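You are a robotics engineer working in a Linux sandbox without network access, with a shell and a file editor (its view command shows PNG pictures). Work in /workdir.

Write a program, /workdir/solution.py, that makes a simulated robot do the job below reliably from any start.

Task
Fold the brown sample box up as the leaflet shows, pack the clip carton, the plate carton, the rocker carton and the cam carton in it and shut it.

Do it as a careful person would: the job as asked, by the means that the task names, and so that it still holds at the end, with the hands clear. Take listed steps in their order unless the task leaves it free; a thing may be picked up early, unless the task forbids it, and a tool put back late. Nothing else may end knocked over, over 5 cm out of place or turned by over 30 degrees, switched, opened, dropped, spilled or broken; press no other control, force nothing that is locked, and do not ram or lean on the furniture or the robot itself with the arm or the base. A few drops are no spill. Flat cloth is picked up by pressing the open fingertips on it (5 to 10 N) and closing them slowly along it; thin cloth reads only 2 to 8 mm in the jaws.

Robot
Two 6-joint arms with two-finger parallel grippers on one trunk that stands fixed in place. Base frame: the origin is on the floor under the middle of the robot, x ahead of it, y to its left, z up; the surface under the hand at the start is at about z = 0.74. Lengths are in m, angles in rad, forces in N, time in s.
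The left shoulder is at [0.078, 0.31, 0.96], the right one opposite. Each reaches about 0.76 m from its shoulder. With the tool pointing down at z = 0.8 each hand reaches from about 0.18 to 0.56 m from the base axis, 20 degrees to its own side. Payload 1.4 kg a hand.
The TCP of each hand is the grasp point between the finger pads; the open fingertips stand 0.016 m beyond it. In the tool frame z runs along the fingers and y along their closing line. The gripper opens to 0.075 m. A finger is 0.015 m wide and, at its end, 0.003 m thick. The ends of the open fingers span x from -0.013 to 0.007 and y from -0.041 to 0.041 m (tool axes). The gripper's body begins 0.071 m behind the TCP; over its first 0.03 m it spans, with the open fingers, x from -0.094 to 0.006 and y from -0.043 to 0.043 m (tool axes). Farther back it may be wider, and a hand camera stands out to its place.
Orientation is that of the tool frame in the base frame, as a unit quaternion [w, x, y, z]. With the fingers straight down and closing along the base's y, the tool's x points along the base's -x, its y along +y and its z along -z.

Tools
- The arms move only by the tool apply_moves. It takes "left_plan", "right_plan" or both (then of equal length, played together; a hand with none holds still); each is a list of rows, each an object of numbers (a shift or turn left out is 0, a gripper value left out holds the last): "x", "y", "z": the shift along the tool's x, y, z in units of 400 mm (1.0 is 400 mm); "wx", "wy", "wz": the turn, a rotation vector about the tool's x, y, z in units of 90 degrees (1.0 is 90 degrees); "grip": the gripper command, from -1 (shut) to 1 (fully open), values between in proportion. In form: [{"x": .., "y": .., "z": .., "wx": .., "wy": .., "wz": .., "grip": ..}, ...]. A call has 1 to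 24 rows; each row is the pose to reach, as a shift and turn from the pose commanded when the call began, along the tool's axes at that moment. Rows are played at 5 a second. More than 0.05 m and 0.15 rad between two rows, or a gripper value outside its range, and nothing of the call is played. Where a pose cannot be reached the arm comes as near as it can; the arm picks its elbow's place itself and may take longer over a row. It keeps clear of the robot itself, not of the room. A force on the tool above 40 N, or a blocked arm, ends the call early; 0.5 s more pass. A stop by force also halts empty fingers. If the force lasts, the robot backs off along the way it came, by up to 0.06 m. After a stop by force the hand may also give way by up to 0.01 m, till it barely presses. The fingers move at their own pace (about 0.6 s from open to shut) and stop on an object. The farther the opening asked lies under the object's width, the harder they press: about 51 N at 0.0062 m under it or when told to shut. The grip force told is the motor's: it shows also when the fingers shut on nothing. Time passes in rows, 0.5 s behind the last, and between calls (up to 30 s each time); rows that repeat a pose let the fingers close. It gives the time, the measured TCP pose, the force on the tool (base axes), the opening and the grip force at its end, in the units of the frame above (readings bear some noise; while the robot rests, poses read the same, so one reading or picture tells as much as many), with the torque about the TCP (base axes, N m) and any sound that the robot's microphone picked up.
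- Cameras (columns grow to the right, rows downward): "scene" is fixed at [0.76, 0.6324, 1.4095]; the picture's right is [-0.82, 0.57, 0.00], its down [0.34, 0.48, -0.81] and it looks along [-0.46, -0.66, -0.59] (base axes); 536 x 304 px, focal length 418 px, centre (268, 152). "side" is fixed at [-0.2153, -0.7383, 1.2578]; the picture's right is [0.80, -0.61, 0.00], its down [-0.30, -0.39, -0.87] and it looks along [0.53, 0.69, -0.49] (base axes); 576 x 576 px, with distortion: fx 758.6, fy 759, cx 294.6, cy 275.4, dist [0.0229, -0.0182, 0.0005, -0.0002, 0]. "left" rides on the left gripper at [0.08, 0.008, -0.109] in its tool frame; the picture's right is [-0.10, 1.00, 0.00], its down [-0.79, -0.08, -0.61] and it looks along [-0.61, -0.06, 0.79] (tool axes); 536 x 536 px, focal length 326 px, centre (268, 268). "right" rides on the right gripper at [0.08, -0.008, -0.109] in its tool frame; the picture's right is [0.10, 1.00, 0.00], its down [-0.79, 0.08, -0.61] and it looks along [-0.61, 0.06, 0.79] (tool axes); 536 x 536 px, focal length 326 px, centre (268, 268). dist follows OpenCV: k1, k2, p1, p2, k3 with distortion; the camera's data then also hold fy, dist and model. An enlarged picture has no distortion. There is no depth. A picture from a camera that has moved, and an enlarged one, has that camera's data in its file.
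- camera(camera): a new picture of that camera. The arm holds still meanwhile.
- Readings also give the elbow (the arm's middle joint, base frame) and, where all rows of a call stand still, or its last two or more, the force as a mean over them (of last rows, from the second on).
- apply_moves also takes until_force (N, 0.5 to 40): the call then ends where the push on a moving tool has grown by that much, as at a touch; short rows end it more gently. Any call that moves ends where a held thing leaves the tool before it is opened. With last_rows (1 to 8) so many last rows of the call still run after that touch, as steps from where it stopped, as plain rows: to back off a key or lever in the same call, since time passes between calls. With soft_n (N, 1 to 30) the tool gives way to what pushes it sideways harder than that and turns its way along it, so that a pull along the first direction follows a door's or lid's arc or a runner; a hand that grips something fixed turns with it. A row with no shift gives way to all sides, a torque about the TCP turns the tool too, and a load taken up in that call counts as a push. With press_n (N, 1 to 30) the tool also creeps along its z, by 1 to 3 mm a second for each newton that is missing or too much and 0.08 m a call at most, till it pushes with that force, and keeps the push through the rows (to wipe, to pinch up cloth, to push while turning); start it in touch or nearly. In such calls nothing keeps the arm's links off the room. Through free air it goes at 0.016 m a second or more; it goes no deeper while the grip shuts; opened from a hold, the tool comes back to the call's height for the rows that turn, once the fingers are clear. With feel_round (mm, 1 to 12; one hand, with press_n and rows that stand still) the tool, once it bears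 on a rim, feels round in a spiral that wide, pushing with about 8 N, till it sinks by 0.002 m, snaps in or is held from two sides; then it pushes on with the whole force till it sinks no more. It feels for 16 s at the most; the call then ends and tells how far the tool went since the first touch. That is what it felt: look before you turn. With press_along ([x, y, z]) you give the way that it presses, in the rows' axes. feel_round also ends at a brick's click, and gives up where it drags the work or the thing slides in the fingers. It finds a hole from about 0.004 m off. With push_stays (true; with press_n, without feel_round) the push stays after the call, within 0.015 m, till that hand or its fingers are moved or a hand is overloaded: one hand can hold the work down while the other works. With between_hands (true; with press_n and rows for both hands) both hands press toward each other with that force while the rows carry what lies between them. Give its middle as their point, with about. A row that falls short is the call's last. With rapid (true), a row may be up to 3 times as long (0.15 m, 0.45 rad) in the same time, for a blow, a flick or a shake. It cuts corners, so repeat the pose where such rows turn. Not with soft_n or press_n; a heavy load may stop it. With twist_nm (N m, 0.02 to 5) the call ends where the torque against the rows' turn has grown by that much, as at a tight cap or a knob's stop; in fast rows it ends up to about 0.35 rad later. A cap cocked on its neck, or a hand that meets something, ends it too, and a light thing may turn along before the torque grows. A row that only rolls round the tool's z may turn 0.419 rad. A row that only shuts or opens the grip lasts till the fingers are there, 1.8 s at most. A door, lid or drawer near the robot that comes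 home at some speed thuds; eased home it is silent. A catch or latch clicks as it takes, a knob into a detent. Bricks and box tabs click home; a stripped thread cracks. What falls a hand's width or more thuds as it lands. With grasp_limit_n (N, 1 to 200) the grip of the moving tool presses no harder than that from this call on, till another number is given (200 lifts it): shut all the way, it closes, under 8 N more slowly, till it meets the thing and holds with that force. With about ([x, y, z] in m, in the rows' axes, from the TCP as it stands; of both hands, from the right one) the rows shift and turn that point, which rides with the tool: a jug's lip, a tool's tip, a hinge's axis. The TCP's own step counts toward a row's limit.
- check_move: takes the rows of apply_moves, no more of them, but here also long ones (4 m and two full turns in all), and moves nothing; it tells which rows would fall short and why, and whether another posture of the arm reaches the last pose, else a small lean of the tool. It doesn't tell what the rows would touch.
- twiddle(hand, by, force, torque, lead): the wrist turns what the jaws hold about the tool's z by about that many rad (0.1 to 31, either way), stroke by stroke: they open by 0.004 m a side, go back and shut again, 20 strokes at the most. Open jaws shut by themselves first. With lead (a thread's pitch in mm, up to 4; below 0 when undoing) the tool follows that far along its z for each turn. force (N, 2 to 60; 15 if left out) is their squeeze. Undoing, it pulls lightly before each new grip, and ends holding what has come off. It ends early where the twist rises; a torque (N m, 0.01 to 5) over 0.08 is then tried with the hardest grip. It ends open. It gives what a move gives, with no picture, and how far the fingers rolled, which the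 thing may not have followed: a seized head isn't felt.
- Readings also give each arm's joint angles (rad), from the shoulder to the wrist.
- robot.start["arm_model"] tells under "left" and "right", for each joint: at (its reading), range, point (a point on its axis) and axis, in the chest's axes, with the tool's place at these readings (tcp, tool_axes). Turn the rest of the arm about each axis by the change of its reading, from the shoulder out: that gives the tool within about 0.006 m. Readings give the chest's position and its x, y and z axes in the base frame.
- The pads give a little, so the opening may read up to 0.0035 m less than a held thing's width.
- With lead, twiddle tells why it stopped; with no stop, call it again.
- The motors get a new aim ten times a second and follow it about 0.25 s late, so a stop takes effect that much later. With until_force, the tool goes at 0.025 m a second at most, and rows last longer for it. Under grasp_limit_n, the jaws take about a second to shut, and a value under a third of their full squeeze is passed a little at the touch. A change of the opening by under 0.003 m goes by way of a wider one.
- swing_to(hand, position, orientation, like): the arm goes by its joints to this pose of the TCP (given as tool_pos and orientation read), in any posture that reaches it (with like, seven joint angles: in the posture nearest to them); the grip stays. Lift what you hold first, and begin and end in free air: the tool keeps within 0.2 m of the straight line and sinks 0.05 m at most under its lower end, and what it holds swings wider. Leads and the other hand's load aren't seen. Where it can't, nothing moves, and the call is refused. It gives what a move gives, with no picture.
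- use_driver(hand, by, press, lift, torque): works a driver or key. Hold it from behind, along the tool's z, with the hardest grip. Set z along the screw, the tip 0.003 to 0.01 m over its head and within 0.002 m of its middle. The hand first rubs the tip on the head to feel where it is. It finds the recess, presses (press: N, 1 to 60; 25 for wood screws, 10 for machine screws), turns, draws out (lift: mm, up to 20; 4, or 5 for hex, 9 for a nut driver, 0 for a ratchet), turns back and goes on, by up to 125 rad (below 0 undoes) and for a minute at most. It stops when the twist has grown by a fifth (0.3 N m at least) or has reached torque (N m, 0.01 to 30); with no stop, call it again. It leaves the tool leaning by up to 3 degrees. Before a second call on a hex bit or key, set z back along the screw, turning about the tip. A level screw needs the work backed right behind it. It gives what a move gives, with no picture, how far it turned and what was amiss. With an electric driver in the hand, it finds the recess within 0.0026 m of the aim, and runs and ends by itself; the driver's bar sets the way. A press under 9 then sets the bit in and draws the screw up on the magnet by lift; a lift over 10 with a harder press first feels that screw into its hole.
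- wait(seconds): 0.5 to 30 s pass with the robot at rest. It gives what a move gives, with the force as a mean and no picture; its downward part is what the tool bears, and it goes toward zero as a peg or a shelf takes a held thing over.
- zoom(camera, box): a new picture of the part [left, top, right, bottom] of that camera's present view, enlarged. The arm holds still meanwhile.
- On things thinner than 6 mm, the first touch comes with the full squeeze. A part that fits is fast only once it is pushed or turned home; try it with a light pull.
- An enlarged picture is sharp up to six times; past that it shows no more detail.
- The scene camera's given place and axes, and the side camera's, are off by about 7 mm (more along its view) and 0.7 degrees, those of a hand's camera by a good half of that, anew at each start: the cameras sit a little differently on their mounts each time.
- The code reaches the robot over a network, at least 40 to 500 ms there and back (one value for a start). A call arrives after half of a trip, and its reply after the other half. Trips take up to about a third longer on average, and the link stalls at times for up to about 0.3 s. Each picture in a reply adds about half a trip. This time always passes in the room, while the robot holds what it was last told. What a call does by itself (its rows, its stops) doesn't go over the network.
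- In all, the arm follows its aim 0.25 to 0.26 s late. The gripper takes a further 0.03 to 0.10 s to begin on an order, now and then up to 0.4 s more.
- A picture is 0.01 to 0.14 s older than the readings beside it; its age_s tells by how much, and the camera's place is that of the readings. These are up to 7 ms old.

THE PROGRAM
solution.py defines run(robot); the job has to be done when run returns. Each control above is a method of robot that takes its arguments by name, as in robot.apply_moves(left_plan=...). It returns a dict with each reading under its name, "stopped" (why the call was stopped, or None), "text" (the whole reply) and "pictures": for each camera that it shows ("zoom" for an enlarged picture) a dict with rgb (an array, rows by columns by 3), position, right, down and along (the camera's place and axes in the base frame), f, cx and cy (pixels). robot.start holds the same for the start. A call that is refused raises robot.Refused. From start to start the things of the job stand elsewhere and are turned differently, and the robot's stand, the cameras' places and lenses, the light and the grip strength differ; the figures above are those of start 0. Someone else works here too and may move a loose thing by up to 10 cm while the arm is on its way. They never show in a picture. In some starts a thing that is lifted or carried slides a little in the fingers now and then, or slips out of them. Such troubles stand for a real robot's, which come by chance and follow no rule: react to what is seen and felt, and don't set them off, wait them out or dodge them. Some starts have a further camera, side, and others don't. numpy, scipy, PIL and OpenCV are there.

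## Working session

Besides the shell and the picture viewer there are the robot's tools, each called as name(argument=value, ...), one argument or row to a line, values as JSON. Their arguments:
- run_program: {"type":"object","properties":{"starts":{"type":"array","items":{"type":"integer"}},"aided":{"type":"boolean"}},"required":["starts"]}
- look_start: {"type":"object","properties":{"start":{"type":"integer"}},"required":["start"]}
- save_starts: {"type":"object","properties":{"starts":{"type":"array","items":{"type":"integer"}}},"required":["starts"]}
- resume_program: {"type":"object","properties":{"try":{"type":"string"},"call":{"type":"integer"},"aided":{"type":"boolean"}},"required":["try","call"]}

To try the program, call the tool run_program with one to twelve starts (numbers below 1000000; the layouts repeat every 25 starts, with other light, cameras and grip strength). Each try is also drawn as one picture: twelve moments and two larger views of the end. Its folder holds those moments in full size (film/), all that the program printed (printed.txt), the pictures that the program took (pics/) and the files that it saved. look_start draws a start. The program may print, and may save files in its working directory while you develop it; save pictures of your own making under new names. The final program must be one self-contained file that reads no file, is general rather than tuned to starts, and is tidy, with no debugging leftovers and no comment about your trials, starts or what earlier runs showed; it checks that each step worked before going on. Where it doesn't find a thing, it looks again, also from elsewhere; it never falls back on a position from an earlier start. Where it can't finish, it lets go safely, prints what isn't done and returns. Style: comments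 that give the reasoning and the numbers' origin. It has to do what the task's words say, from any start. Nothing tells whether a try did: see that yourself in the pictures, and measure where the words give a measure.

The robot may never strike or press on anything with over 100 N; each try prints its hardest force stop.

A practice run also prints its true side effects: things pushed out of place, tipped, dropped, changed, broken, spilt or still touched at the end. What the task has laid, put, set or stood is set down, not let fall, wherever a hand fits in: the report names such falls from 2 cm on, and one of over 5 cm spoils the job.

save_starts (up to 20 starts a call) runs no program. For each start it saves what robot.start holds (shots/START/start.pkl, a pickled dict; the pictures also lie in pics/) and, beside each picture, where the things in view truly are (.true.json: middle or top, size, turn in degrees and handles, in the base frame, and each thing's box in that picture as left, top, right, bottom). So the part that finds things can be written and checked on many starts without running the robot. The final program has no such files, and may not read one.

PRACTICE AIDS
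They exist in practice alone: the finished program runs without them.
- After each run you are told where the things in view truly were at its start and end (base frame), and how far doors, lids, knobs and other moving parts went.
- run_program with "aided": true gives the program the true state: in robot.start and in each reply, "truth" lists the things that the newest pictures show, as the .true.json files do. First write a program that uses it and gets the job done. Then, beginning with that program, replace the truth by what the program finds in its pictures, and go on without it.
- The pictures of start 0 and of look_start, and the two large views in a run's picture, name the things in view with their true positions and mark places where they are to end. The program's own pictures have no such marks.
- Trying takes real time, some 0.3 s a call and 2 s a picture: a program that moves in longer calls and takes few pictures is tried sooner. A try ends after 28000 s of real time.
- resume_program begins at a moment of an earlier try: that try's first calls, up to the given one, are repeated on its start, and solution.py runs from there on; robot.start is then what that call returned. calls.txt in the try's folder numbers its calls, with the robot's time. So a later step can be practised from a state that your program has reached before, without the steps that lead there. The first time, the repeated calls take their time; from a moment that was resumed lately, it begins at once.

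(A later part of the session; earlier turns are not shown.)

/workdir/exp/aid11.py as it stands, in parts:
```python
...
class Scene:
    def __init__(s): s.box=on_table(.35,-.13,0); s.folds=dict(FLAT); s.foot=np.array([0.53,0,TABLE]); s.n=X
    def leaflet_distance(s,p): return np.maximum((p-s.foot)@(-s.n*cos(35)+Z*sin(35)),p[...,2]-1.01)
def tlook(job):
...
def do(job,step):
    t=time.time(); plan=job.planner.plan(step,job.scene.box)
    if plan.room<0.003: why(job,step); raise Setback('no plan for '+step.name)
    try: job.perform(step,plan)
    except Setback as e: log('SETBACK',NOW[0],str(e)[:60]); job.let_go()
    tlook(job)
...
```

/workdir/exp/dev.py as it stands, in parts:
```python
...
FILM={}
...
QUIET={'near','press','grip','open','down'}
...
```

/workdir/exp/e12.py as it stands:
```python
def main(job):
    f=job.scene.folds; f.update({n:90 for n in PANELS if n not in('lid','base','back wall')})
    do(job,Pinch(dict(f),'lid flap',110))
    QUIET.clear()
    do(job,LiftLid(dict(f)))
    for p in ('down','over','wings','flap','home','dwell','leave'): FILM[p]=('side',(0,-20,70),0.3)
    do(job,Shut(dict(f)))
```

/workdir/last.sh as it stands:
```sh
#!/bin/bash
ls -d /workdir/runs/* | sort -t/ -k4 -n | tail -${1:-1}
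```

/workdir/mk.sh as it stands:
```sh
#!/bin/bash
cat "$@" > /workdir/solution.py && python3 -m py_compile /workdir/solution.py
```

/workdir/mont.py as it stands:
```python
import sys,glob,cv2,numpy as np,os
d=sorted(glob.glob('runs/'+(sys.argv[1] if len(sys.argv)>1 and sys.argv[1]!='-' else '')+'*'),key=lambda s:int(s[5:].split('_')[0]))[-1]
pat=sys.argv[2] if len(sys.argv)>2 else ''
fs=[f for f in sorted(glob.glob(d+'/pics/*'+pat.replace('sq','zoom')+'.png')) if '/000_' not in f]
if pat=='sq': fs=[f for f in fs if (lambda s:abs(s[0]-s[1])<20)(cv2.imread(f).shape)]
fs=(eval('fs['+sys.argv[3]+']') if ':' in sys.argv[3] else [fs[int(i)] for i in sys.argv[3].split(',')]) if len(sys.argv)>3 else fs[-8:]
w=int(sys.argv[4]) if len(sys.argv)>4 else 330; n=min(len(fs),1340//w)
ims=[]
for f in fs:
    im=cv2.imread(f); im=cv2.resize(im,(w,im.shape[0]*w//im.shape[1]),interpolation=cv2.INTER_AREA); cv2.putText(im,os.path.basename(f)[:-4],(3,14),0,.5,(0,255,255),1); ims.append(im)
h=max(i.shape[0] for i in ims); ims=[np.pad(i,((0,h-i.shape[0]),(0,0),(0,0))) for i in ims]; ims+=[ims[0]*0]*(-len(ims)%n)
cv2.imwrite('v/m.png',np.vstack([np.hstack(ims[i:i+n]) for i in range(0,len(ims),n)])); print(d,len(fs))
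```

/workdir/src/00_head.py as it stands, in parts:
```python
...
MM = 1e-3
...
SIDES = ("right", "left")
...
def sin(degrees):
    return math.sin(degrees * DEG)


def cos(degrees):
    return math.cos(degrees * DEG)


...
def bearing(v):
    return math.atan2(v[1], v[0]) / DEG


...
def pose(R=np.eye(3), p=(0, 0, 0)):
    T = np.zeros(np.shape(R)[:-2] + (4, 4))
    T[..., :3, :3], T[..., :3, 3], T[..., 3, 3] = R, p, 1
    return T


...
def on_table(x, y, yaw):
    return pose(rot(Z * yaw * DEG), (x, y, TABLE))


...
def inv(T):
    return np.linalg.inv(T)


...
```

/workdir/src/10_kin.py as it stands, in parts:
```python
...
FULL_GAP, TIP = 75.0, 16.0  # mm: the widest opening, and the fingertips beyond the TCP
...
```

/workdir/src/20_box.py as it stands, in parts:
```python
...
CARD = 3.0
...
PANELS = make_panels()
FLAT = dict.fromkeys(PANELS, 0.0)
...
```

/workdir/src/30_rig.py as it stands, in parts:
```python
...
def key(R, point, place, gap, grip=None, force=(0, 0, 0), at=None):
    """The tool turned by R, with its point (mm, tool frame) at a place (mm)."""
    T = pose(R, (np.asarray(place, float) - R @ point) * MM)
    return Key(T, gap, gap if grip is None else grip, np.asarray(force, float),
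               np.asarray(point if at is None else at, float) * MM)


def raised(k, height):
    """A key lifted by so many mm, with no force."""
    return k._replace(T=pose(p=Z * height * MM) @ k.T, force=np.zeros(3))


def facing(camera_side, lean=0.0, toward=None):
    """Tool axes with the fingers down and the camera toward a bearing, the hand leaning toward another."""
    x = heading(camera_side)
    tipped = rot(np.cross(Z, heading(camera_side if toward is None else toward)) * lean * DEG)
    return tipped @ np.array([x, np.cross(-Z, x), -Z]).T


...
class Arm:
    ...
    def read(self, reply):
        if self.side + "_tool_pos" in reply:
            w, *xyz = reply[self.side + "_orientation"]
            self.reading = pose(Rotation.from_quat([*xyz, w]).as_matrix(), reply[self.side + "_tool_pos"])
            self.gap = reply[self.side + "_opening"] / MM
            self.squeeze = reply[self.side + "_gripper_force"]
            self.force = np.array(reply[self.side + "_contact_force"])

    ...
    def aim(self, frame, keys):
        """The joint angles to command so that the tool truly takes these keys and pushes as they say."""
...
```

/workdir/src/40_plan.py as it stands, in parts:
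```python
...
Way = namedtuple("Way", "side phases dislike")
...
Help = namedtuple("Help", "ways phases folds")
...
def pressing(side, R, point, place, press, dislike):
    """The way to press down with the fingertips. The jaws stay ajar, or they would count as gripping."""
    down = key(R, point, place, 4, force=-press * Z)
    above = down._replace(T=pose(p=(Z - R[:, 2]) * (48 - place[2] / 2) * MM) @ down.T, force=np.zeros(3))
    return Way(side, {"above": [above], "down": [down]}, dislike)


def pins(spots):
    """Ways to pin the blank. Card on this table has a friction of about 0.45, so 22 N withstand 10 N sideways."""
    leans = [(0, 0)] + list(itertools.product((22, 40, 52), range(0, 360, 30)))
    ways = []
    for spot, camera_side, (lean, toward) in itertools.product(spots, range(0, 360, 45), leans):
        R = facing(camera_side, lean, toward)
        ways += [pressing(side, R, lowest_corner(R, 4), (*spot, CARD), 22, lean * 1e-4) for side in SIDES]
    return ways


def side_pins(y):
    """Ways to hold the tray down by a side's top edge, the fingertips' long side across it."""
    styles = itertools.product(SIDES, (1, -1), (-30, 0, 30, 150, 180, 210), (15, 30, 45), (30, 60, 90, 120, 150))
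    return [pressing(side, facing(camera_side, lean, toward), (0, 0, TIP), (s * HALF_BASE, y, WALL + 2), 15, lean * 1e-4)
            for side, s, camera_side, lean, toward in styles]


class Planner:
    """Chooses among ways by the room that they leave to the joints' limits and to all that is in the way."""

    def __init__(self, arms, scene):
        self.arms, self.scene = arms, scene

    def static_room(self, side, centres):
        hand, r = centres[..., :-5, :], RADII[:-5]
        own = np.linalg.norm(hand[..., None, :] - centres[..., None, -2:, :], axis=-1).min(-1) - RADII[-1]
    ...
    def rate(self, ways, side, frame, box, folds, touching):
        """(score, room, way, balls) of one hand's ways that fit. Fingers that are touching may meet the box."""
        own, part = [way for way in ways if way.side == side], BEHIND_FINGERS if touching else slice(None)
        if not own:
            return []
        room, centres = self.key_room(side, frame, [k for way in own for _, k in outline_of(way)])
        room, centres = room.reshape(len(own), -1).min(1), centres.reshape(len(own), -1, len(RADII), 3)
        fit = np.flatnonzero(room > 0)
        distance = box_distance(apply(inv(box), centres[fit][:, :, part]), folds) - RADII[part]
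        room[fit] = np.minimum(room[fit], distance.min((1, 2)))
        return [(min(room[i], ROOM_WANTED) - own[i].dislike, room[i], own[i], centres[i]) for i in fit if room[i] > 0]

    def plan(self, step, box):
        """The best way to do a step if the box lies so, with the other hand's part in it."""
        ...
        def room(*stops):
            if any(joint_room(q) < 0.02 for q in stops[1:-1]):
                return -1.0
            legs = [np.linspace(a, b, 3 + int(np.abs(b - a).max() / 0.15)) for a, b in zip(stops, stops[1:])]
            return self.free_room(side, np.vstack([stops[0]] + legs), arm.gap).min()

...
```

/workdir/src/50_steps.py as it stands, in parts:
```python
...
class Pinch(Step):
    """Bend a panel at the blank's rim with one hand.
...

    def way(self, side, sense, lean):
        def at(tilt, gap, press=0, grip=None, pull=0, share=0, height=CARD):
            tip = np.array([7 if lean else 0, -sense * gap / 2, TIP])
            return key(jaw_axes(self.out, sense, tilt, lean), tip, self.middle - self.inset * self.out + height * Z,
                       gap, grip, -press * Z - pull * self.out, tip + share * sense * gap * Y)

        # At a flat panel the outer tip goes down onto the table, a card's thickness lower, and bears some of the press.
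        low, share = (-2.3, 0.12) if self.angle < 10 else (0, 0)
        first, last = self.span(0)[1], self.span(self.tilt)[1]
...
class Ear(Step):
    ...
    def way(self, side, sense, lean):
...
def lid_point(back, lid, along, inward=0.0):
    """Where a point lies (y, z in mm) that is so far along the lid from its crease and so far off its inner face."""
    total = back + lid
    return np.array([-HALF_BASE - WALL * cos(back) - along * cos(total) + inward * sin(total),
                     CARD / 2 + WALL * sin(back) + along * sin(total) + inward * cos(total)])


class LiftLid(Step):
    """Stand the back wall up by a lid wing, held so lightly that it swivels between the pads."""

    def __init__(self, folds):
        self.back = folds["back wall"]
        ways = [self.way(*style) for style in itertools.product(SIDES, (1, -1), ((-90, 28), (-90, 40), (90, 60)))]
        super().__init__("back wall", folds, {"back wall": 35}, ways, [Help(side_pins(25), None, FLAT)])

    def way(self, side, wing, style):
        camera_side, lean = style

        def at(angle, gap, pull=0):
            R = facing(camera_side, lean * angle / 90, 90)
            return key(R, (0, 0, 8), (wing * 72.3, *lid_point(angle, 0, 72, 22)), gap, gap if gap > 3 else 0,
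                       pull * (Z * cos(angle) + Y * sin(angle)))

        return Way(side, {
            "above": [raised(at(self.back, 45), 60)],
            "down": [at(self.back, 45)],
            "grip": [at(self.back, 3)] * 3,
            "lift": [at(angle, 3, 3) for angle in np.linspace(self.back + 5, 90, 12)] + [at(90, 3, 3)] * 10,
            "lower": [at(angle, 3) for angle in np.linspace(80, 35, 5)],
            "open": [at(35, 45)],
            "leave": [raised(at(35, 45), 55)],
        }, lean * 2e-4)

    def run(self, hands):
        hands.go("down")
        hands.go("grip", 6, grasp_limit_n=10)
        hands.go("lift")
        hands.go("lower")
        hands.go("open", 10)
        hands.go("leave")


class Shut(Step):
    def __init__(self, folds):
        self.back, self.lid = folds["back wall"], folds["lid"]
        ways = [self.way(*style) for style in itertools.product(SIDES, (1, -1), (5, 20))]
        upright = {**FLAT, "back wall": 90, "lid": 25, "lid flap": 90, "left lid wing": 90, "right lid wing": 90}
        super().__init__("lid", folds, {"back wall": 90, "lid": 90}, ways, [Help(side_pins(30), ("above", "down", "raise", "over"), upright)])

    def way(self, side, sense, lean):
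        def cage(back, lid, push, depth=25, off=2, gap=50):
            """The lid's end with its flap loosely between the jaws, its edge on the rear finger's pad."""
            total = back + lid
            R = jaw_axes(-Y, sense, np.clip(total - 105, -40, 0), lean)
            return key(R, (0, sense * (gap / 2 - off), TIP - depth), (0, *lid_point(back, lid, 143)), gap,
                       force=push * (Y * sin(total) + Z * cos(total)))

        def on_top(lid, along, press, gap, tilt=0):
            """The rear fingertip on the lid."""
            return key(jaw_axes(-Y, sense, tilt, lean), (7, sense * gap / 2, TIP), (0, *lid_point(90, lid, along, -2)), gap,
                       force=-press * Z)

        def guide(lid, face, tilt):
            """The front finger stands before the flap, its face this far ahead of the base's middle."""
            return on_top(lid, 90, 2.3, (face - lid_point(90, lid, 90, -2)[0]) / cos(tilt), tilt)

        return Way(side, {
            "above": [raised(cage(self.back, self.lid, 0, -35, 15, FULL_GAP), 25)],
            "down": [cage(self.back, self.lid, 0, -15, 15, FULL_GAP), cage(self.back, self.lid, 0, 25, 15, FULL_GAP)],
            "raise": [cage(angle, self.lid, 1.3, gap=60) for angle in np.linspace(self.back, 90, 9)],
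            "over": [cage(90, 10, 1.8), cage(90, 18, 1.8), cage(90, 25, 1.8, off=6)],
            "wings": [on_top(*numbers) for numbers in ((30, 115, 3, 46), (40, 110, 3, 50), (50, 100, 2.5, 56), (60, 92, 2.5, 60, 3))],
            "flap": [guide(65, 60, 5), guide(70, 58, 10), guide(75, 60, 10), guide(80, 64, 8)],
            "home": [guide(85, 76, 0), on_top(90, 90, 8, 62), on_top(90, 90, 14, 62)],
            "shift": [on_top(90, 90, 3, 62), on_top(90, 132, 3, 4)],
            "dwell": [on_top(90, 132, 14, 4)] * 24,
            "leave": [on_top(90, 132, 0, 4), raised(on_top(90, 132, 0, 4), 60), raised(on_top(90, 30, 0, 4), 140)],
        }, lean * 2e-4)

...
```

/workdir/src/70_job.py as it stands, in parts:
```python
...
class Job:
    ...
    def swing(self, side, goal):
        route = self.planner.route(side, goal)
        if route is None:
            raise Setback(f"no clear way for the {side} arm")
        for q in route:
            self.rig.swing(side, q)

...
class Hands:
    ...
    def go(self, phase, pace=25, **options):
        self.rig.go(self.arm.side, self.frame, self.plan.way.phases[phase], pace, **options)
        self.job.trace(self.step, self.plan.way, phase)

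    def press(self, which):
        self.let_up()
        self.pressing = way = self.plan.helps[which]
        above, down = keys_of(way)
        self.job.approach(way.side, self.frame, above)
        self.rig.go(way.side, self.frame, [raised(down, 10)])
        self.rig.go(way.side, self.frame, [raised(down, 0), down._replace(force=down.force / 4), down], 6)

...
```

resume_program(
  try="042_start11",
  call=317,
  aided=true,
)

```text
start 11: the program ran to its end; ended at 738 s after 57 calls; force stops 0; side effects: none; picture: runs/045_start11/film.png
truly, at the start (base frame, m): brown sample box middle [0.326, -0.135, 0.741], turned 179.0 degrees; clip carton middle [0.424, 0.205, 0.75], turned -6.0 degrees; brown sample box inside top [0.326, -0.136, 0.743], turned 179.0 degrees; plate carton middle [0.568, 0.138, 0.75], turned 155.0 degrees; rocker carton middle [0.296, 0.133, 0.75], turned -175.0 degrees; cam carton middle [0.393, 0.101, 0.75], turned -72.0 degrees; brown sample box right front ear middle [0.228, -0.032, 0.741], turned to -0.0 degrees (shut 90.0, open 0.0); rocker middle [0.405, 0.303, 0.747], turned -84.0 degrees; brown sample box front wall middle [0.327, -0.035, 0.741], turned to -0.0 degrees (shut 90.0, open 0.0); brown sample box wall top middle [0.328, -0.01, 0.741], turned to -0.0 degrees (shut 90.0, open 0.0); dimmer knob middle [0.33, 0.35, 0.747], turned -90.0 degrees; brown sample box right side middle [0.227, -0.134, 0.741], turned to 0.0 degrees (shut 90.0, open 0.0); brown sample box inner wall middle [0.328, 0.016, 0.741], turned to 0.0 degrees (shut 90.0, open 0.0); rocker middle [0.405, 0.359, 0.747], turned -94.0 degrees; lamp lens middle [0.33, 0.41, 0.746], turned -90.0 degrees; rocker middle [0.405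, 0.415, 0.747], turned -87.0 degrees
truly, at the end (base frame, m): brown sample box middle [0.378, -0.089, 0.741], turned 179.0 degrees; clip carton middle [0.424, 0.205, 0.75], turned -6.0 degrees; brown sample box inside top [0.378, -0.091, 0.743], turned 179.0 degrees; plate carton middle [0.568, 0.138, 0.75], turned 155.0 degrees; rocker carton middle [0.296, 0.133, 0.75], turned -175.0 degrees; cam carton middle [0.393, 0.101, 0.75], turned -72.0 degrees; brown sample box left back ear middle [0.428, -0.166, 0.765], turned to 84.8 degrees (shut 90.0, open 0.0); brown sample box right back ear middle [0.324, -0.161, 0.765], turned to 90.0 degrees (shut 90.0, open 0.0); brown sample box left side middle [0.455, -0.091, 0.764], turned to 88.5 degrees (shut 90.0, open 0.0); brown sample box back wall middle [0.375, -0.188, 0.748], turned to 15.4 degrees (shut 90.0, open 0.0); brown sample box wall top middle [0.379, -0.016, 0.787], turned to 77.3 degrees (shut 90.0, open 0.0); brown sample box left lid wing middle [0.447, -0.279, 0.788], turned to 84.9 degrees (shut 90.0, open 0.0); brown sample box right side middle [0.3, -0.088, 0.764], turned to 88.5 degrees (shut 90.0, open 0.0); brown sample box lid middle [0.374, -0.279, 0.771], turned to -1.4 degrees (shut 90.0, open 0.0); brown sample box inner wall middle [0.379, -0.019, 0.766], turned to 101.5 degrees (shut 90.0, open 0.0); brown sample box right lid wing middle [0.299, -0.276, 0.788], turned to 82.9 degrees (shut 90.0, open 0.0)
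truly, parts that move: brown sample box right front ear turns from 90 (shut) to 0 (open) degrees: -0 at the start, -0 to -0 on the way, -0 at the end; brown sample box front wall turns from 90 (shut) to 0 (open) degrees: -0 at the start, -0 to 89.5 on the way, 89.5 at the end; brown sample box wall top turns from 90 (shut) to 0 (open) degrees: -0 at the start, -0 to 77.4 on the way, 77.3 at the end; brown sample box right side turns from 90 (shut) to 0 (open) degrees: 0 at the start, 0 to 88.6 on the way, 88.5 at the end; brown sample box inner wall turns from 90 (shut) to 0 (open) degrees: 0 at the start, 0 to 101.5 on the way, 101.5 at the end; brown sample box lid flap turns from 90 (shut) to 0 (open) degrees: 85.6 at the start, 85.6 to 145.4 on the way, 125.5 at the end; brown sample box lid turns from 90 (shut) to 0 (open) degrees: 0 at the start, -1.4 to 7.4 on the way, -1.4 at the end; brown sample box left lid wing turns from 90 (shut) to 0 (open) degrees: 85.1 at the start, 84.9 to 85.1 on the way, 84.9 at the end
```

```bash
cd /workdir && cat $(./last.sh)/log.txt | cut -c1-200 | tail -n +7; python3 mont.py - sq
```

```text
653s LiftLid back wall room 27 Rcam -90 lean 0>-180 x-72 | Lcam 158 lean 45>90 x76
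   down: err [-2. -1.  2.] gap 45/45 sq 0 F [0. 0. 3.] box [2. 1. 9.] -1 6 {Rlid wing: 78, inner wall: 102, front wall: 90}
   grip: err [ 2. -1.  1.] gap 3/3 sq 13 F [ 1.  0. -0.] box [3. 1. 8.] 0 5 {Rlid wing: 85}
   lift: err [-19. -20.  17.] gap 3/3 sq 11 F [-4. -5.  4.] box [-0. 39. 21.] -20 15 {lid: 7, Rlid wing: 69, back wall: 48}
   lower: err [ 6.  4. -1.] gap 3/3 sq 10 F [ 4.  3. -2.] box [15. 17. 10.] -4 5 {lid: 2, Rlid wing: 83, back wall: 25}
   open: err [2. 1. 0.] gap 45/45 sq 0 F [ 1.  1. -0.] box [18. 19.  1.] -4 0 {lid: -1}
   leave: err [-1. -0. -2.] gap 45/45 sq 0 F [-1. -1. -1.] box [18. 19.  1.] -4 0 {back wall: 15}
  look [ 0.393 -0.103] -7 11 {Lfront ear: 90}
688s Shut lid room 30 Rcam 177 lean 40>-98 x-3 | Lcam 22 lean 45>90 x-76
   down: err [ 2. -4.  4.] gap 75/75 sq 0 F [ 1. -2.  1.] box [-11.   5.  17.] 2 12 {lid flap: 126}
   raise: err [1. 5. 1.] gap 61/60 sq 0 F [-4. -3. -2.] box [-11.   5.  17.] 2 12 {}
   over: err [ 0.  7. -0.] gap 51/50 sq 0 F [-3. -3. -0.] box [-11.   5.  17.] 2 12 {}
   wings: err [ 0. -1. -5.] gap 59/60 sq 0 F [1. 1. 0.] box [-17.   7.   1.] 5 0 {}
   flap: err [-0. -1. -7.] gap 53/53 sq 0 F [-1. -1.  1.] box [-17.   7.   1.] 5 0 {}
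   home: err [ -5.  -4. -30.] gap 63/62 sq 0 F [ 0. -0.  1.] box [-17.  12.   1.] 6 0 {}
   shift: err [-0. -4. -7.] gap 40/4 sq 0 F [ 2.  1. -1.] box [-17.  12.   1.] 6 0 {}
   dwell: err [ -7. -15. -36.] gap 5/4 sq 0 F [1. 1. 0.] box [-17.  12.   1.] 6 0 {}
   leave: err [ 2.  1. -3.] gap 5/4 sq 0 F [ 1.  1. -0.] box [-17.  12.   1.] 6 0 {}
  look [ 0.378 -0.089] -1 10 {}
runs/045_start11 8
```

View /workdir/v/m.png

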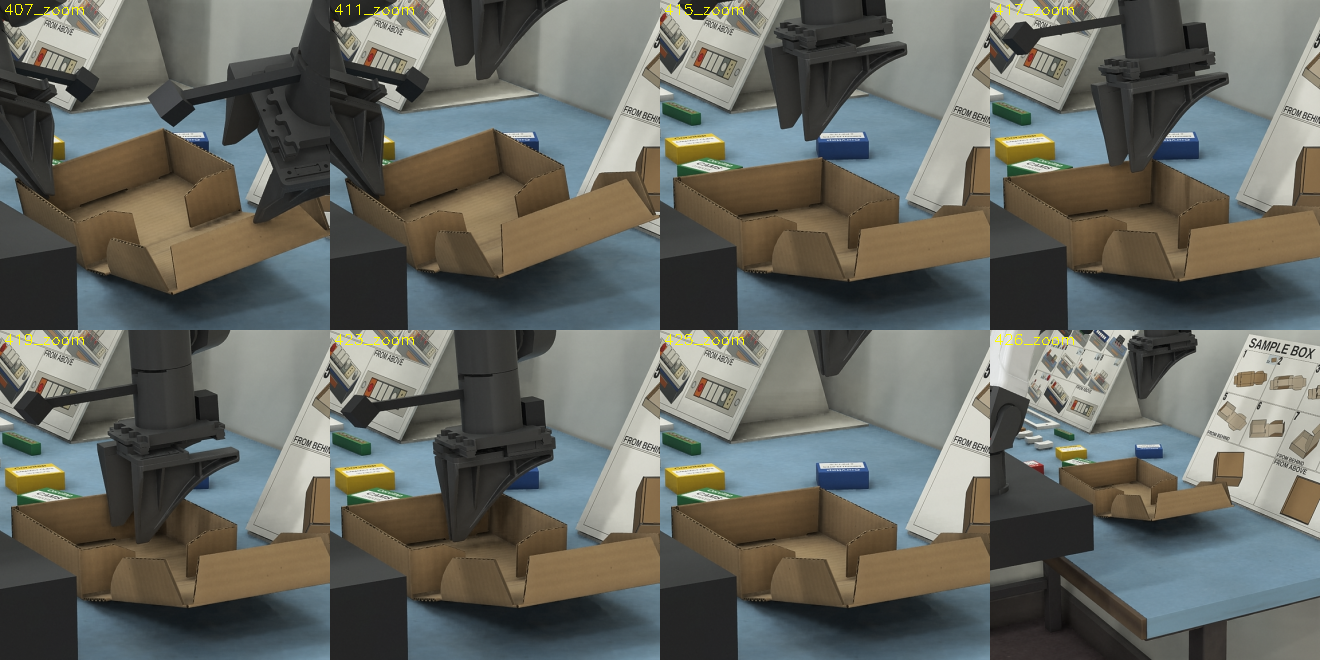

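```bash
cd /workdir && python3 - <<'E'
s=open('/workdir/src/40_plan.py').read()
a=s.index('def side_pins'); b=s.index('class Planner'); s=s[:a]+s[b:]
s=s.replace('itertools.product((22, 40, 52), range','itertools.product((18, 32, 48), range')
s=s.replace('room[fit] = np.minimum(room[fit], distance.min((1, 2)))','room[fit] = np.minimum(room[fit], 3 * distance.min((1, 2)))  # the box\'s place is known best')
open('/workdir/src/40_plan.py','w').write(s)
s=open('/workdir/src/50_steps.py').read()
s=s.replace('Help(side_pins(25), None, FLAT)','Help(pins([(-30, 15), (30, 15)]), None, folds)')
s=s.replace('Help(side_pins(30),','Help(pins([(-30, 15), (30, 15)]),').replace('upright = {**FLAT, "back wall": 90, "lid": 25, "lid flap": 90, "left lid wing": 90, "right lid wing": 90}','upright = {**folds, "back wall": 90, "lid": 25}')
open('/workdir/src/50_steps.py','w').write(s)
E
./mk.sh src/*.py exp/dev.py exp/aid11.py exp/e12.py &&  python3 mock.py 11 "{}" "(0.374,-0.12,-3)"
```

```text
0s Pinch lid flap room 37 Rcam 180 lean 0>-180 x0 |
19s LiftLid back wall room 18 Rcam -90 lean 0>-180 x72 | Lcam 90 lean 18>180 x-32
 why Rcam 167 lean 44>-120 x-11: dwell 53 joint 104 box 42 q[0.7 0.6 1.9 0.5 0.2 0.7]
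 why Rcam 177 lean 40>-98 x-3: above 35 joint 35 box 42 q[-0.5  0.5  1.6  1.4 -0.6 -0.5]
 why Lcam 167 lean 44>-120 x-11: above -113 joint -111 box 73 q[-1.2  1.4  0.2  2.1 -0.6 -1.2]
 why Lcam 177 lean 40>-98 x-3: above -126 joint -126 box 73 q[-1.2  1.4  0.2  2.2 -0.4 -1.2]
 why Lcam 3 lean 40>-82 x3: raise -143 joint -143 box 746 q[-1.2  1.4  0.2  2.3 -0.2  1.9]
 why helps [7, 4]
 why best -5 Rcam 167 lean 44>-120 x-11 Lcam -176 lean 32>120 x32
SETBACK no plan for lid
cpu 0.5858161449432373
```

```bash
cd /workdir && python3 - <<'E'
s=open('/workdir/src/50_steps.py').read()
a=s.index('class Shut'); h,t=s[:a],s[a:]
t=t.replace('(1, -1), (5, 20))]','(1, -1), (5, 20), (-35, 0, 35))]').replace('def way(self, side, sense, lean):','def way(self, side, sense, lean, x):').replace('(0, *lid_point','(x, *lid_point').replace('}, lean * 2e-4)','}, lean * 2e-4 + abs(x) * 1e-4)')
t=t.replace('cage(90, 18, 1.8), cage(90, 25, 1.8, off=6)]','cage(90, 18, 1.8), on_top(24, 116, 3, 48)]').replace('[(-30, 15), (30, 15)]','[(-30, 25), (0, 25), (30, 25)]')
open('/workdir/src/50_steps.py','w').write(h+t)
E
./mk.sh src/*.py exp/dev.py exp/aid11.py exp/e12.py &&  python3 mock.py 11 "{}" "(0.374,-0.12,-3)"
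```

```text
0s Pinch lid flap room 37 Rcam 180 lean 0>-180 x0 |
19s LiftLid back wall room 18 Rcam -90 lean 0>-180 x72 | Lcam 90 lean 18>180 x-32
 why Rcam 167 lean 44>-120 x-11: dwell 53 joint 104 box 42 q[0.7 0.6 1.9 0.5 0.2 0.7]
 why Rcam 167 lean 44>-120 x24: raise 79 joint 107 box 42 q[-0.2  0.2  2.   0.6 -0.7  0.1]
 why Rcam 177 lean 40>-98 x-38: above 39 joint 39 box 42 q[-0.5  0.4  1.7  1.3 -0.6 -0.5]
 why Rcam 177 lean 40>-98 x-3: above 35 joint 35 box 42 q[-0.5  0.5  1.6  1.4 -0.6 -0.5]
 why Rcam 177 lean 40>-98 x32: above 28 joint 28 box 42 q[-0.5  0.6  1.4  1.4 -0.7 -0.4]
 why helps [9, 10]
 why best 2 Rcam 167 lean 44>-120 x-11 Lcam 140 lean 32>90 x3
SETBACK no plan for lid
cpu 0.7512142658233643
```

```bash
cd /workdir && sed -i 's/plan.room<0.003/plan.room<0.0/' exp/aid11.py && ./mk.sh src/*.py exp/dev.py exp/aid11.py exp/e12.py
```

```text
(no output)
```

resume_program(
  try="042_start11",
  call=317,
  aided=true,
)

```text
start 11: the program ran to its end; ended at 692 s after 30 calls; force stops 0; side effects: none; picture: runs/046_start11/film.png
truly, at the start (base frame, m): brown sample box middle [0.326, -0.135, 0.741], turned 179.0 degrees; clip carton middle [0.424, 0.205, 0.75], turned -6.0 degrees; brown sample box inside top [0.326, -0.136, 0.743], turned 179.0 degrees; plate carton middle [0.568, 0.138, 0.75], turned 155.0 degrees; rocker carton middle [0.296, 0.133, 0.75], turned -175.0 degrees; cam carton middle [0.393, 0.101, 0.75], turned -72.0 degrees; brown sample box right front ear middle [0.228, -0.032, 0.741], turned to -0.0 degrees (shut 90.0, open 0.0); rocker middle [0.405, 0.303, 0.747], turned -84.0 degrees; brown sample box front wall middle [0.327, -0.035, 0.741], turned to -0.0 degrees (shut 90.0, open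 0.0); brown sample box wall top middle [0.328, -0.01, 0.741], turned to -0.0 degrees (shut 90.0, open 0.0); dimmer knob middle [0.33, 0.35, 0.747], turned -90.0 degrees; brown sample box right side middle [0.227, -0.134, 0.741], turned to 0.0 degrees (shut 90.0, open 0.0); brown sample box inner wall middle [0.328, 0.016, 0.741], turned to 0.0 degrees (shut 90.0, open 0.0); rocker middle [0.405, 0.359, 0.747], turned -94.0 degrees; lamp lens middle [0.33, 0.41, 0.746], turned -90.0 degrees; rocker middle [0.405, 0.415, 0.747], turned -87.0 degrees
truly, at the end (base frame, m): brown sample box middle [0.375, -0.112, 0.741], turned -178.0 degrees; clip carton middle [0.424, 0.205, 0.75], turned -6.0 degrees; brown sample box inside top [0.375, -0.114, 0.743], turned -178.0 degrees; plate carton middle [0.568, 0.138, 0.75], turned 155.0 degrees; rocker carton middle [0.296, 0.133, 0.75], turned -175.0 degrees; cam carton middle [0.393, 0.101, 0.75], turned -72.0 degrees; brown sample box right side middle [0.297, -0.114, 0.764], turned to 88.5 degrees (shut 90.0, open 0.0); brown sample box wall top middle [0.373, -0.039, 0.787], turned to 77.3 degrees (shut 90.0, open 0.0); brown sample box inner wall middle [0.373, -0.042, 0.766], turned to 101.5 degrees (shut 90.0, open 0.0); brown sample box front wall middle [0.372, -0.035, 0.764], turned to 89.5 degrees (shut 90.0, open 0.0); brown sample box right back ear middle [0.325, -0.187, 0.765], turned to 90.0 degrees (shut 90.0, open 0.0); brown sample box left side middle [0.452, -0.11, 0.764], turned to 88.5 degrees (shut 90.0, open 0.0); brown sample box back wall middle [0.377, -0.209, 0.752], turned to 27.2 degrees (shut 90.0, open 0.0); brown sample box left back ear middle [0.428, -0.186, 0.765], turned to 85.1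 degrees (shut 90.0, open 0.0); brown sample box right lid wing middle [0.301, -0.292, 0.808], turned to 68.6 degrees (shut 90.0, open 0.0); brown sample box lid middle [0.379, -0.294, 0.792], turned to -2.2 degrees (shut 90.0, open 0.0)
truly, parts that move: brown sample box right front ear turns from 90 (shut) to 0 (open) degrees: -0 at the start, -0 to -0 on the way, -0 at the end; brown sample box front wall turns from 90 (shut) to 0 (open) degrees: -0 at the start, -0 to 89.5 on the way, 89.5 at the end; brown sample box wall top turns from 90 (shut) to 0 (open) degrees: -0 at the start, -0 to 77.4 on the way, 77.3 at the end; brown sample box right side turns from 90 (shut) to 0 (open) degrees: 0 at the start, 0 to 88.6 on the way, 88.5 at the end; brown sample box inner wall turns from 90 (shut) to 0 (open) degrees: 0 at the start, 0 to 101.5 on the way, 101.5 at the end; brown sample box lid flap turns from 90 (shut) to 0 (open) degrees: 85.6 at the start, 73.2 to 153.5 on the way, 75.6 at the end; brown sample box lid turns from 90 (shut) to 0 (open) degrees: 0 at the start, -2.2 to 14.1 on the way, -2.2 at the end; brown sample box left lid wing turns from 90 (shut) to 0 (open) degrees: 85.1 at the start, 84.7 to 89.5 on the way, 85.1 at the end
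```

```bash
cd /workdir && cat $(./last.sh)/log.txt | cut -c1-200 | tail -n +5; python3 mont.py - sq
```

```text
   leave: err [-1.  1. -4.] gap 75/75 sq 0 F [ 3.  0. -2.] box [ 0. -1.  2.] 0 0 {lid flap: 95}
  look [ 0.374 -0.121] -3 10 {}
654s LiftLid back wall room 18 Rcam -90 lean 0>-180 x72 | Lcam 90 lean 18>180 x-32
   down: err [ 2. -1.  4.] gap 45/45 sq 0 F [ 1. -0.  1.] box [0. 0. 1.] 0 0 {inner wall: 102, front wall: 90}
   grip: err [-1. -0.  1.] gap 2/3 sq 20 F [ 0. -0.  0.] box [0. 0. 1.] 0 0 {Llid wing: 89}
  NOTE the Lforearm leant on something, up to 4 N
   lift: err [ 15. -16.  -1.] gap 3/3 sq 22 F [ 4. -9. -2.] box [ 4. 14.  2.] 8 1 {lid flap: 73, Llid wing: 85, back wall: 70, Lback ear: 88}
   lower: err [11. 19.  1.] gap 3/3 sq 23 F [6. 4. 1.] box [1. 9. 1.] 5 0 {lid flap: 76, lid: 14, Llid wing: 90, Lback ear: 85}
   open: err [1. 2. 1.] gap 45/45 sq 0 F [-0.  1.  0.] box [-0.  9.  1.] 5 0 {lid: -2, Llid wing: 85, back wall: 27}
   leave: err [-1.  1. -4.] gap 45/45 sq 0 F [-1. -1. -2.] box [-0.  9.  1.] 5 0 {}
  look [ 0.375 -0.112] 2 11 {Rlid wing: 69, Lfront ear: 90}
 why Rcam 177 lean 40>-98 x-38: above 37 joint 37 box 34 q[-0.5  0.6  1.6  1.4 -0.6 -0.6]
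 why Rcam 167 lean 44>-120 x-11: dwell 49 joint 102 box 34 q[0.7 0.6 1.9 0.5 0.2 0.6]
 why Rcam 167 lean 44>-120 x24: dwell 82 joint 103 box 34 q[0.6 0.7 1.7 0.6 0.2 0.6]
 why Rcam 177 lean 40>-98 x-3: above 30 joint 30 box 34 q[-0.5  0.7  1.4  1.4 -0.6 -0.6]
 why Rcam 177 lean 40>-98 x32: above 18 joint 18 box 34 q[-0.4  0.8  1.2  1.4 -0.6 -0.5]
 why helps [8, 7]
 why best -6 Rcam 177 lean 40>-98 x-38 Lcam 180 lean 18>90 x-0
SETBACK no plan for lid
runs/046_start11 3
```

View /workdir/v/m.png

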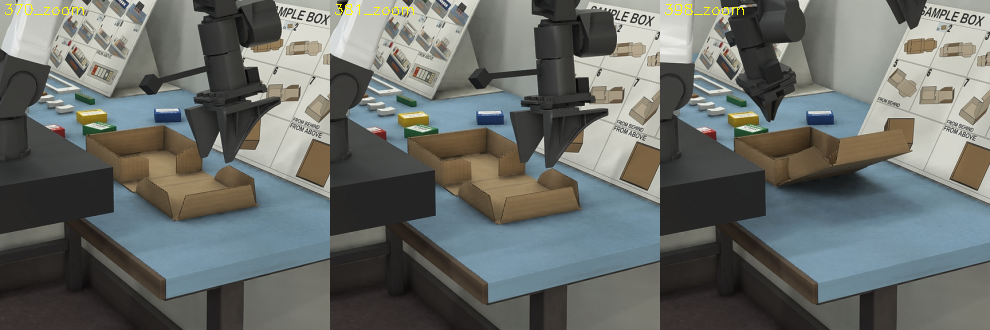

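```bash
cd /workdir && python3 - <<'E'
s=open('/workdir/src/40_plan.py').read()
s=s.replace('def pins(spots):','def pins(spots, height=CARD, press=22):').replace('(*spot, CARD), 22,','(*spot, height), press,').replace('(18, 32, 48)','(18, 32, 44)')
s=s.replace('pose(p=(Z - R[:, 2]) * (48 - place[2] / 2) * MM)','pose(p=(Z / 2 - R[:, 2]) * (65 - place[2] * 2 / 3) * MM)')
open('/workdir/src/40_plan.py','w').write(s)
s=open('/workdir/src/50_steps.py').read()
a=s.index('class LiftLid'); b=s.index('class Shut')
s=s[:a]+'''class LiftLid(Step):
    """Lift the lid by a wing, held so lightly that it swivels between the pads, so that it stays off the table."""

    UP = 68

    def __init__(self, folds):
        self.back = folds["back wall"]
        ways = [self.way(*style) for style in itertools.product(SIDES, (1, -1), (90, -90), (18, 30))]
        helps = [Help(pins([(-30, 15), (30, 15)]), None, {**folds, "back wall": self.UP + 5})]
        super().__init__("back wall", folds, {"back wall": 20}, ways, helps)

    def way(self, side, wing, camera_side, lean):
        def at(angle, gap, pull=0):
            R = facing(camera_side, lean * angle / self.UP, 90)
            return key(R, (0, 0, 8), (wing * 72.3, *lid_point(angle, 0, 95, 22)), gap, gap if gap > 3 else 0,
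                       pull * (Z * cos(angle) + Y * sin(angle)))

        return Way(side, {
            "above": [raised(at(self.back, 45), 60)],
            "down": [at(self.back, 45)],
            "grip": [at(self.back, 3)] * 3,
            "lift": [at(angle, 3, 2) for angle in np.linspace(self.back + 5, self.UP, 9)] + [at(self.UP, 3, 2)] * 10,
            "lower": [at(angle, 3) for angle in np.linspace(self.UP - 8, 25, 4)],
            "open": [at(25, 45)],
            "leave": [raised(at(25, 45), 55)],
        }, lean * 2e-4)

    def run(self, hands):
        hands.go("down")
        hands.go("grip", 6, grasp_limit_n=10)
        hands.go("lift")
        hands.go("lower")
        hands.go("open", 10)
        hands.go("leave")


CARTON = np.array([54.0, 42.0, 20.0])


class Carry(Step):
    """Take a carton from one place to another; both are (x, y, z of its bottom, yaw) in the box frame."""

    def __init__(self, folds, name, source, target):
        self.source, self.target = source, target
        styles = itertools.product(SIDES, (0, 90, 180, 270), (0, 180), (-15, 0, 15, 30, 45))
        super().__init__(name, folds, {}, [self.way(*style) for style in styles])

    def way(self, side, turn, flip, lean):
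        width = CARTON[0 if turn % 180 else 1]

        def at(place, yaw, gap, grip=None, press=0):
            R = facing(place[3] + yaw, lean)
            return key(R, (0, 0, TIP - 6), (*place[:2], place[2] + 11), gap, grip, -press * Z)

        take, put = at(self.source, turn, width, 0), at(self.target, turn + flip, width, 0)
        wide, loose = at(self.source, turn, FULL_GAP), at(self.target, turn + flip, width + 7)
        return Way(side, {
            "above": [raised(wide, 70)],
            "down": [wide],
            "grip": [take] * 3,
            "lift": [raised(take, 80)],
            "over": [raised(put, 80)],
            "lower": [raised(put, 8), at(self.target, turn + flip, width, 0, 2)],
            "open": [loose],
            "leave": [raised(loose, 70)],
        }, abs(lean) * 2e-4 + (0.015 if turn % 180 else 0))

    def run(self, hands):
        hands.go("down", 15)
        hands.go("grip", 6, grasp_limit_n=25)
        hands.go("lift", 15)
        hands.swing("over")
        hands.go("lower", 8)
        hands.go("open")
        hands.go("leave", 15)


'''+s[b:]
s=s.replace('pins([(-30, 25), (0, 25), (30, 25)])','pins([(-30, 25), (30, 25)], CARD + CARTON[2], 15)')
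open('/workdir/src/50_steps.py','w').write(s)
s=open('/workdir/src/70_job.py').read()
s=s.replace('''    def press(self, which):''','''    def swing(self, phase):
        self.job.swing(self.arm.side, self.arm.aim(self.frame, self.plan.way.phases[phase])[-1])

    def press(self, which):''')
open('/workdir/src/70_job.py','w').write(s)
E
cat > exp/e12.py <<'E'
def main(job):
    f=job.scene.folds; f.update({n:90 for n in PANELS if n not in('lid','base','back wall')})
    do(job,Pinch(dict(f),'lid flap',110))
    do(job,LiftLid(dict(f)))
    C={'cam':(.393,.101,-72),'rocker':(.296,.133,-175),'clip':(.424,.205,-6),'plate':(.568,.138,155)}
    QUIET.update(['leave'])
    for (n,c),t in zip(C.items(),((-30,-32),(30,-32),(-30,22),(30,22))):
        T=inv(job.scene.box)@on_table(*c); do(job,Carry(dict(f),n,(*T[:3,3]/MM,bearing(T[:,0])),(*t,3,0)))
    QUIET.clear()
    for p in ('down','over','wings','flap','home','dwell','leave'): FILM[p]=('side',(0,-20,70),0.3)
    do(job,Shut(dict(f)))
E
./mk.sh src/*.py exp/dev.py exp/aid11.py exp/e12.py &&  python3 mock.py 11 "{}" "(0.374,-0.12,-3)"
```

```text
0s Pinch lid flap room 37 Rcam 180 lean 0>-180 x0 |
19s LiftLid back wall room 23 Rcam 90 lean 0>-180 x72 | Lcam 44 lean 18>90 x-33
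47s Carry cam room 17 Rcam -69 lean 15>-69 x8 |
64s Carry rocker room 57 Rcam -82 lean 15>-82 x-91 |
80s Carry clip room 45 Lcam 177 lean 15>177 x30 |
 why Lcam -112 lean 45>-112 x178: down -19 joint -19 box 15 q[-0.5  1.5  0.2  1.5 -0.8 -1.6]
 why Lcam 158 lean 0>-180 x180: open -19 joint -19 box 746 q[-0.8  1.5  0.2  1.4  0.  -0.7]
 why Lcam -112 lean 0>-180 x180: down -19 joint -19 box 746 q[-0.2  1.5  0.2  1.4  0.  -1.4]
 why Lcam 68 lean 0>-180 x180: down -19 joint -19 box 746 q[-0.4  1.5  0.2  1.4  0.   1.6]
 why Lcam -112 lean 30>-112 x178: down -19 joint -19 box 28 q[-0.4  1.5  0.2  1.4 -0.5 -1.5]
 why best -1000 
SETBACK no plan for plate
cpu 0.8327488899230957
```

```bash
cd /workdir && sed -i 's/((-30,-32),(30,-32),(-30,22),(30,22))/((-30,-32),(30,-32),(30,22),(-30,22))/' exp/e12.py && ./mk.sh src/*.py exp/dev.py exp/aid11.py exp/e12.py &&  python3 mock.py 11 "{}" "(0.374,-0.12,-3)" | tail -n +5
```

```text
80s Carry clip room 41 Lcam 177 lean 30>177 x28 |
 why Lcam 158 lean 0>-180 x180: down -19 joint -19 box 36 q[-0.3  1.5  0.2  1.4  0.   0.1]
 why Lcam -112 lean 45>-112 x178: down -19 joint -19 box 15 q[-0.5  1.5  0.2  1.5 -0.8 -1.6]
 why Lcam -112 lean 0>-180 x180: down -19 joint -19 box 36 q[-0.2  1.5  0.2  1.4  0.  -1.4]
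 why Lcam 68 lean 0>-180 x180: down -19 joint -19 box 36 q[-0.4  1.5  0.2  1.4  0.   1.6]
 why Lcam -112 lean 30>-112 x178: down -19 joint -19 box 28 q[-0.4  1.5  0.2  1.4 -0.5 -1.5]
 why best -1000 
SETBACK no plan for plate
cpu 0.8389976024627686
```

```bash
cd /workdir && sed -i 's/np.maximum((p-s.foot)@(-s.n\*cos(35)+Z\*sin(35)),p\[...,2\]-1.01)/np.maximum.reduce([(p-s.foot)@(-s.n*cos(35)+Z*sin(35)),p[...,2]-1.01,p[...,1]+0.05])/' exp/aid11.py && ./mk.sh src/*.py exp/dev.py exp/aid11.py exp/e12.py &&  python3 mock.py 11 "{}" "(0.374,-0.12,-3)" | tail -n +5
```

```text
80s Carry clip room 41 Lcam 177 lean 30>177 x28 |
97s Carry plate room 20 Lcam 158 lean 30>158 x176 |
112s Shut lid room 28 Rcam 167 lean 44>-120 x-11 | Lcam 180 lean 32>90 x30
cpu 0.8868691921234131
```

resume_program(
  try="042_start11",
  call=317,
  aided=true,
)

```text
start 11: the program ran to its end; ended at 818 s after 102 calls; force stops 0; side effects: none; picture: runs/047_start11/film.png
truly, at the start (base frame, m): brown sample box middle [0.326, -0.135, 0.741], turned 179.0 degrees; clip carton middle [0.424, 0.205, 0.75], turned -6.0 degrees; brown sample box inside top [0.326, -0.136, 0.743], turned 179.0 degrees; plate carton middle [0.568, 0.138, 0.75], turned 155.0 degrees; rocker carton middle [0.296, 0.133, 0.75], turned -175.0 degrees; cam carton middle [0.393, 0.101, 0.75], turned -72.0 degrees; brown sample box right front ear middle [0.228, -0.032, 0.741], turned to -0.0 degrees (shut 90.0, open 0.0); rocker middle [0.405, 0.303, 0.747], turned -84.0 degrees; brown sample box front wall middle [0.327, -0.035, 0.741], turned to -0.0 degrees (shut 90.0, open 0.0); brown sample box wall top middle [0.328, -0.01, 0.741], turned to -0.0 degrees (shut 90.0, open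 0.0); dimmer knob middle [0.33, 0.35, 0.747], turned -90.0 degrees; brown sample box right side middle [0.227, -0.134, 0.741], turned to 0.0 degrees (shut 90.0, open 0.0); brown sample box inner wall middle [0.328, 0.016, 0.741], turned to 0.0 degrees (shut 90.0, open 0.0); rocker middle [0.405, 0.359, 0.747], turned -94.0 degrees; lamp lens middle [0.33, 0.41, 0.746], turned -90.0 degrees; rocker middle [0.405, 0.415, 0.747], turned -87.0 degrees
truly, at the end (base frame, m): brown sample box middle [0.375, -0.1, 0.741], turned 177.0 degrees; clip carton middle [0.403, -0.079, 0.753], turned -3.0 degrees; brown sample box inside top [0.375, -0.102, 0.743], turned 177.0 degrees; plate carton middle [0.343, -0.076, 0.753], turned 177.0 degrees; rocker carton middle [0.403, -0.14, 0.753], turned 177.0 degrees; cam carton middle [0.338, -0.131, 0.753], turned 178.0 degrees; brown sample box lid flap middle [0.372, -0.165, 0.913], turned to 95.7 degrees (shut 90.0, open 0.0); brown sample box lid middle [0.371, -0.193, 0.847], turned to 47.9 degrees (shut 90.0, open 0.0); brown sample box left lid wing middle [0.445, -0.18, 0.847], turned to 85.2 degrees (shut 90.0, open 0.0); brown sample box right lid wing middle [0.299, -0.173, 0.847], turned to 86.9 degrees (shut 90.0, open 0.0); brown sample box left back ear middle [0.423, -0.177, 0.765], turned to 85.7 degrees (shut 90.0, open 0.0); brown sample box back wall middle [0.371, -0.191, 0.759], turned to 51.1 degrees (shut 90.0, open 0.0); brown sample box right back ear middle [0.32, -0.171, 0.765], turned to 88.5 degrees (shut 90.0, open 0.0); brown sample box left side middle [0.452, -0.103, 0.764], turned to 88.5 degrees (shut 90.0, open 0.0); brown sample box right side middle [0.298, -0.096, 0.764], turned to 88.5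 degrees (shut 90.0, open 0.0); brown sample box wall top middle [0.378, -0.026, 0.787], turned to 77.2 degrees (shut 90.0, open 0.0)
truly, parts that move: brown sample box right front ear turns from 90 (shut) to 0 (open) degrees: -0 at the start, -0 to -0 on the way, -0 at the end; brown sample box front wall turns from 90 (shut) to 0 (open) degrees: -0 at the start, -0 to 89.5 on the way, 89.5 at the end; brown sample box wall top turns from 90 (shut) to 0 (open) degrees: -0 at the start, -0 to 77.4 on the way, 77.2 at the end; brown sample box right side turns from 90 (shut) to 0 (open) degrees: 0 at the start, 0 to 88.6 on the way, 88.5 at the end; brown sample box inner wall turns from 90 (shut) to 0 (open) degrees: 0 at the start, 0 to 101.6 on the way, 101.6 at the end; brown sample box lid flap turns from 90 (shut) to 0 (open) degrees: 85.6 at the start, 85.6 to 154 on the way, 95.7 at the end; brown sample box lid turns from 90 (shut) to 0 (open) degrees: 0 at the start, -1.5 to 81.1 on the way, 47.9 at the end; brown sample box left lid wing turns from 90 (shut) to 0 (open) degrees: 85.1 at the start, 85.1 to 89.8 on the way, 85.2 at the end
```

```bash
cd /workdir && cat $(./last.sh)/log.txt | cut -c1-200 | tail -n +5; python3 mont.py - sq
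```

```text
   leave: err [-1.  0. -3.] gap 75/75 sq 0 F [ 3.  1. -2.] box [ 0. -1.  2.] 0 0 {lid flap: 95}
  look [ 0.374 -0.121] -3 10 {}
654s LiftLid back wall room 24 Rcam 90 lean 0>-180 x72 | Lcam 44 lean 18>90 x-33
   lift: err [  0. -11.  -2.] gap 3/3 sq 9 F [-0. -3. -2.] box [1. 1. 1.] 0 0 {Llid wing: 89, back wall: 61, inner wall: 102, front wall: 90}
   lower: err [-0.  5.  6.] gap 3/3 sq 10 F [-0.  0.  0.] box [1. 1. 1.] 0 0 {lid: 6, back wall: 23}
   leave: err [-0.  1. -3.] gap 45/45 sq 0 F [-1.  0. -2.] box [1. 1. 1.] 0 0 {lid: -1, Llid wing: 85}
  look [ 0.375 -0.12 ] -3 11 {Lfront ear: 90}
691s Carry cam room 17 Rcam -69 lean 15>-69 x7 |
   lift: err [-2. -1. -6.] gap 40/42 sq 26 F [ 1. -0. -1.] box [0. 0. 1.] 0 0 {}
   lower: err [-2.  0.  3.] gap 40/42 sq 26 F [0. 1. 5.] box [0. 0. 1.] 0 0 {}
  look [ 0.375 -0.12 ] -3 11 {}
712s Carry rocker room 57 Rcam -82 lean 15>-82 x-92 |
   lift: err [-2. -2. -7.] gap 52/54 sq 24 F [-1. -3. -1.] box [0. 0. 1.] 0 0 {}
   lower: err [-0. -3.  3.] gap 52/54 sq 25 F [-3. -2.  5.] box [0. 0. 1.] 0 0 {}
  look [ 0.375 -0.12 ] -3 11 {}
730s Carry clip room 41 Lcam 177 lean 30>177 x27 |
   lift: err [-3.  1. -4.] gap 41/42 sq 26 F [ 2. -0. -2.] box [0. 0. 1.] 0 0 {}
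   lower: err [-3.  2.  2.] gap 41/42 sq 26 F [ 0. -1.  2.] box [0. 0. 1.] 0 0 {}
  look [ 0.375 -0.12 ] -3 11 {}
750s Carry plate room 21 Lcam 158 lean 30>158 x175 |
   lift: err [-2.  1. -8.] gap 41/42 sq 21 F [-4.  1. -2.] box [0. 0. 1.] 0 0 {}
   lower: err [-3.  3.  2.] gap 41/42 sq 21 F [-2.  1.  4.] box [0. 0. 1.] 0 0 {}
  look [ 0.375 -0.12 ] -3 11 {}
767s Shut lid room 27 Rcam 167 lean 44>-120 x-11 | Lcam 180 lean 32>90 x30
   down: err [ 1. -3.  2.] gap 75/75 sq 0 F [-1.  0.  1.] box [0. 0. 1.] 0 0 {}
   raise: err [-0.  1. -0.] gap 60/60 sq 1 F [-2. -2. -1.] box [0. 0. 1.] 0 0 {lid: 9, Lback ear: 89}
   over: err [-0. -4. -1.] gap 52/48 sq 1 F [ 2. -0.  1.] box [0. 0. 1.] 0 0 {lid: 21, back wall: 91}
   wings: err [ -2. -10.   1.] gap 59/60 sq 1 F [-2. -4.  2.] box [-0.  6.  1.] 0 0 {lid flap: 116, lid: 52}
   flap: err [-0. -6. 11.] gap 55/53 sq 15 F [-0.  1.  8.] box [-1. 10.  1.] 0 0 {lid flap: 128, lid: 68}
   home: err [ -1. -11.  16.] gap 65/62 sq 15 F [-4.  2. 22.] box [-1. 11.  2.] 0 0 {lid flap: 117, lid: 79, Llid wing: 87, back wall: 86}
   shift: err [ -1. -23.  14.] gap 64/4 sq 23 F [-3. -1. 12.] box [-1. 10.  1.] 0 0 {lid flap: 131}
   dwell: err [ -1. -25.   9.] gap 64/4 sq 23 F [-1.  1. 18.] box [-0.  8.  1.] 0 0 {lid: 81}
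   leave: err [ 0.  1. -2.] gap 4/4 sq 0 F [3. 2. 1.] box [-1. 20.  1.] 0 0 {lid flap: 96, lid: 48, Llid wing: 85, back wall: 51, Lback ear: 86}
  look [ 0.375 -0.1  ] -3 10 {}
runs/047_start11 8
```

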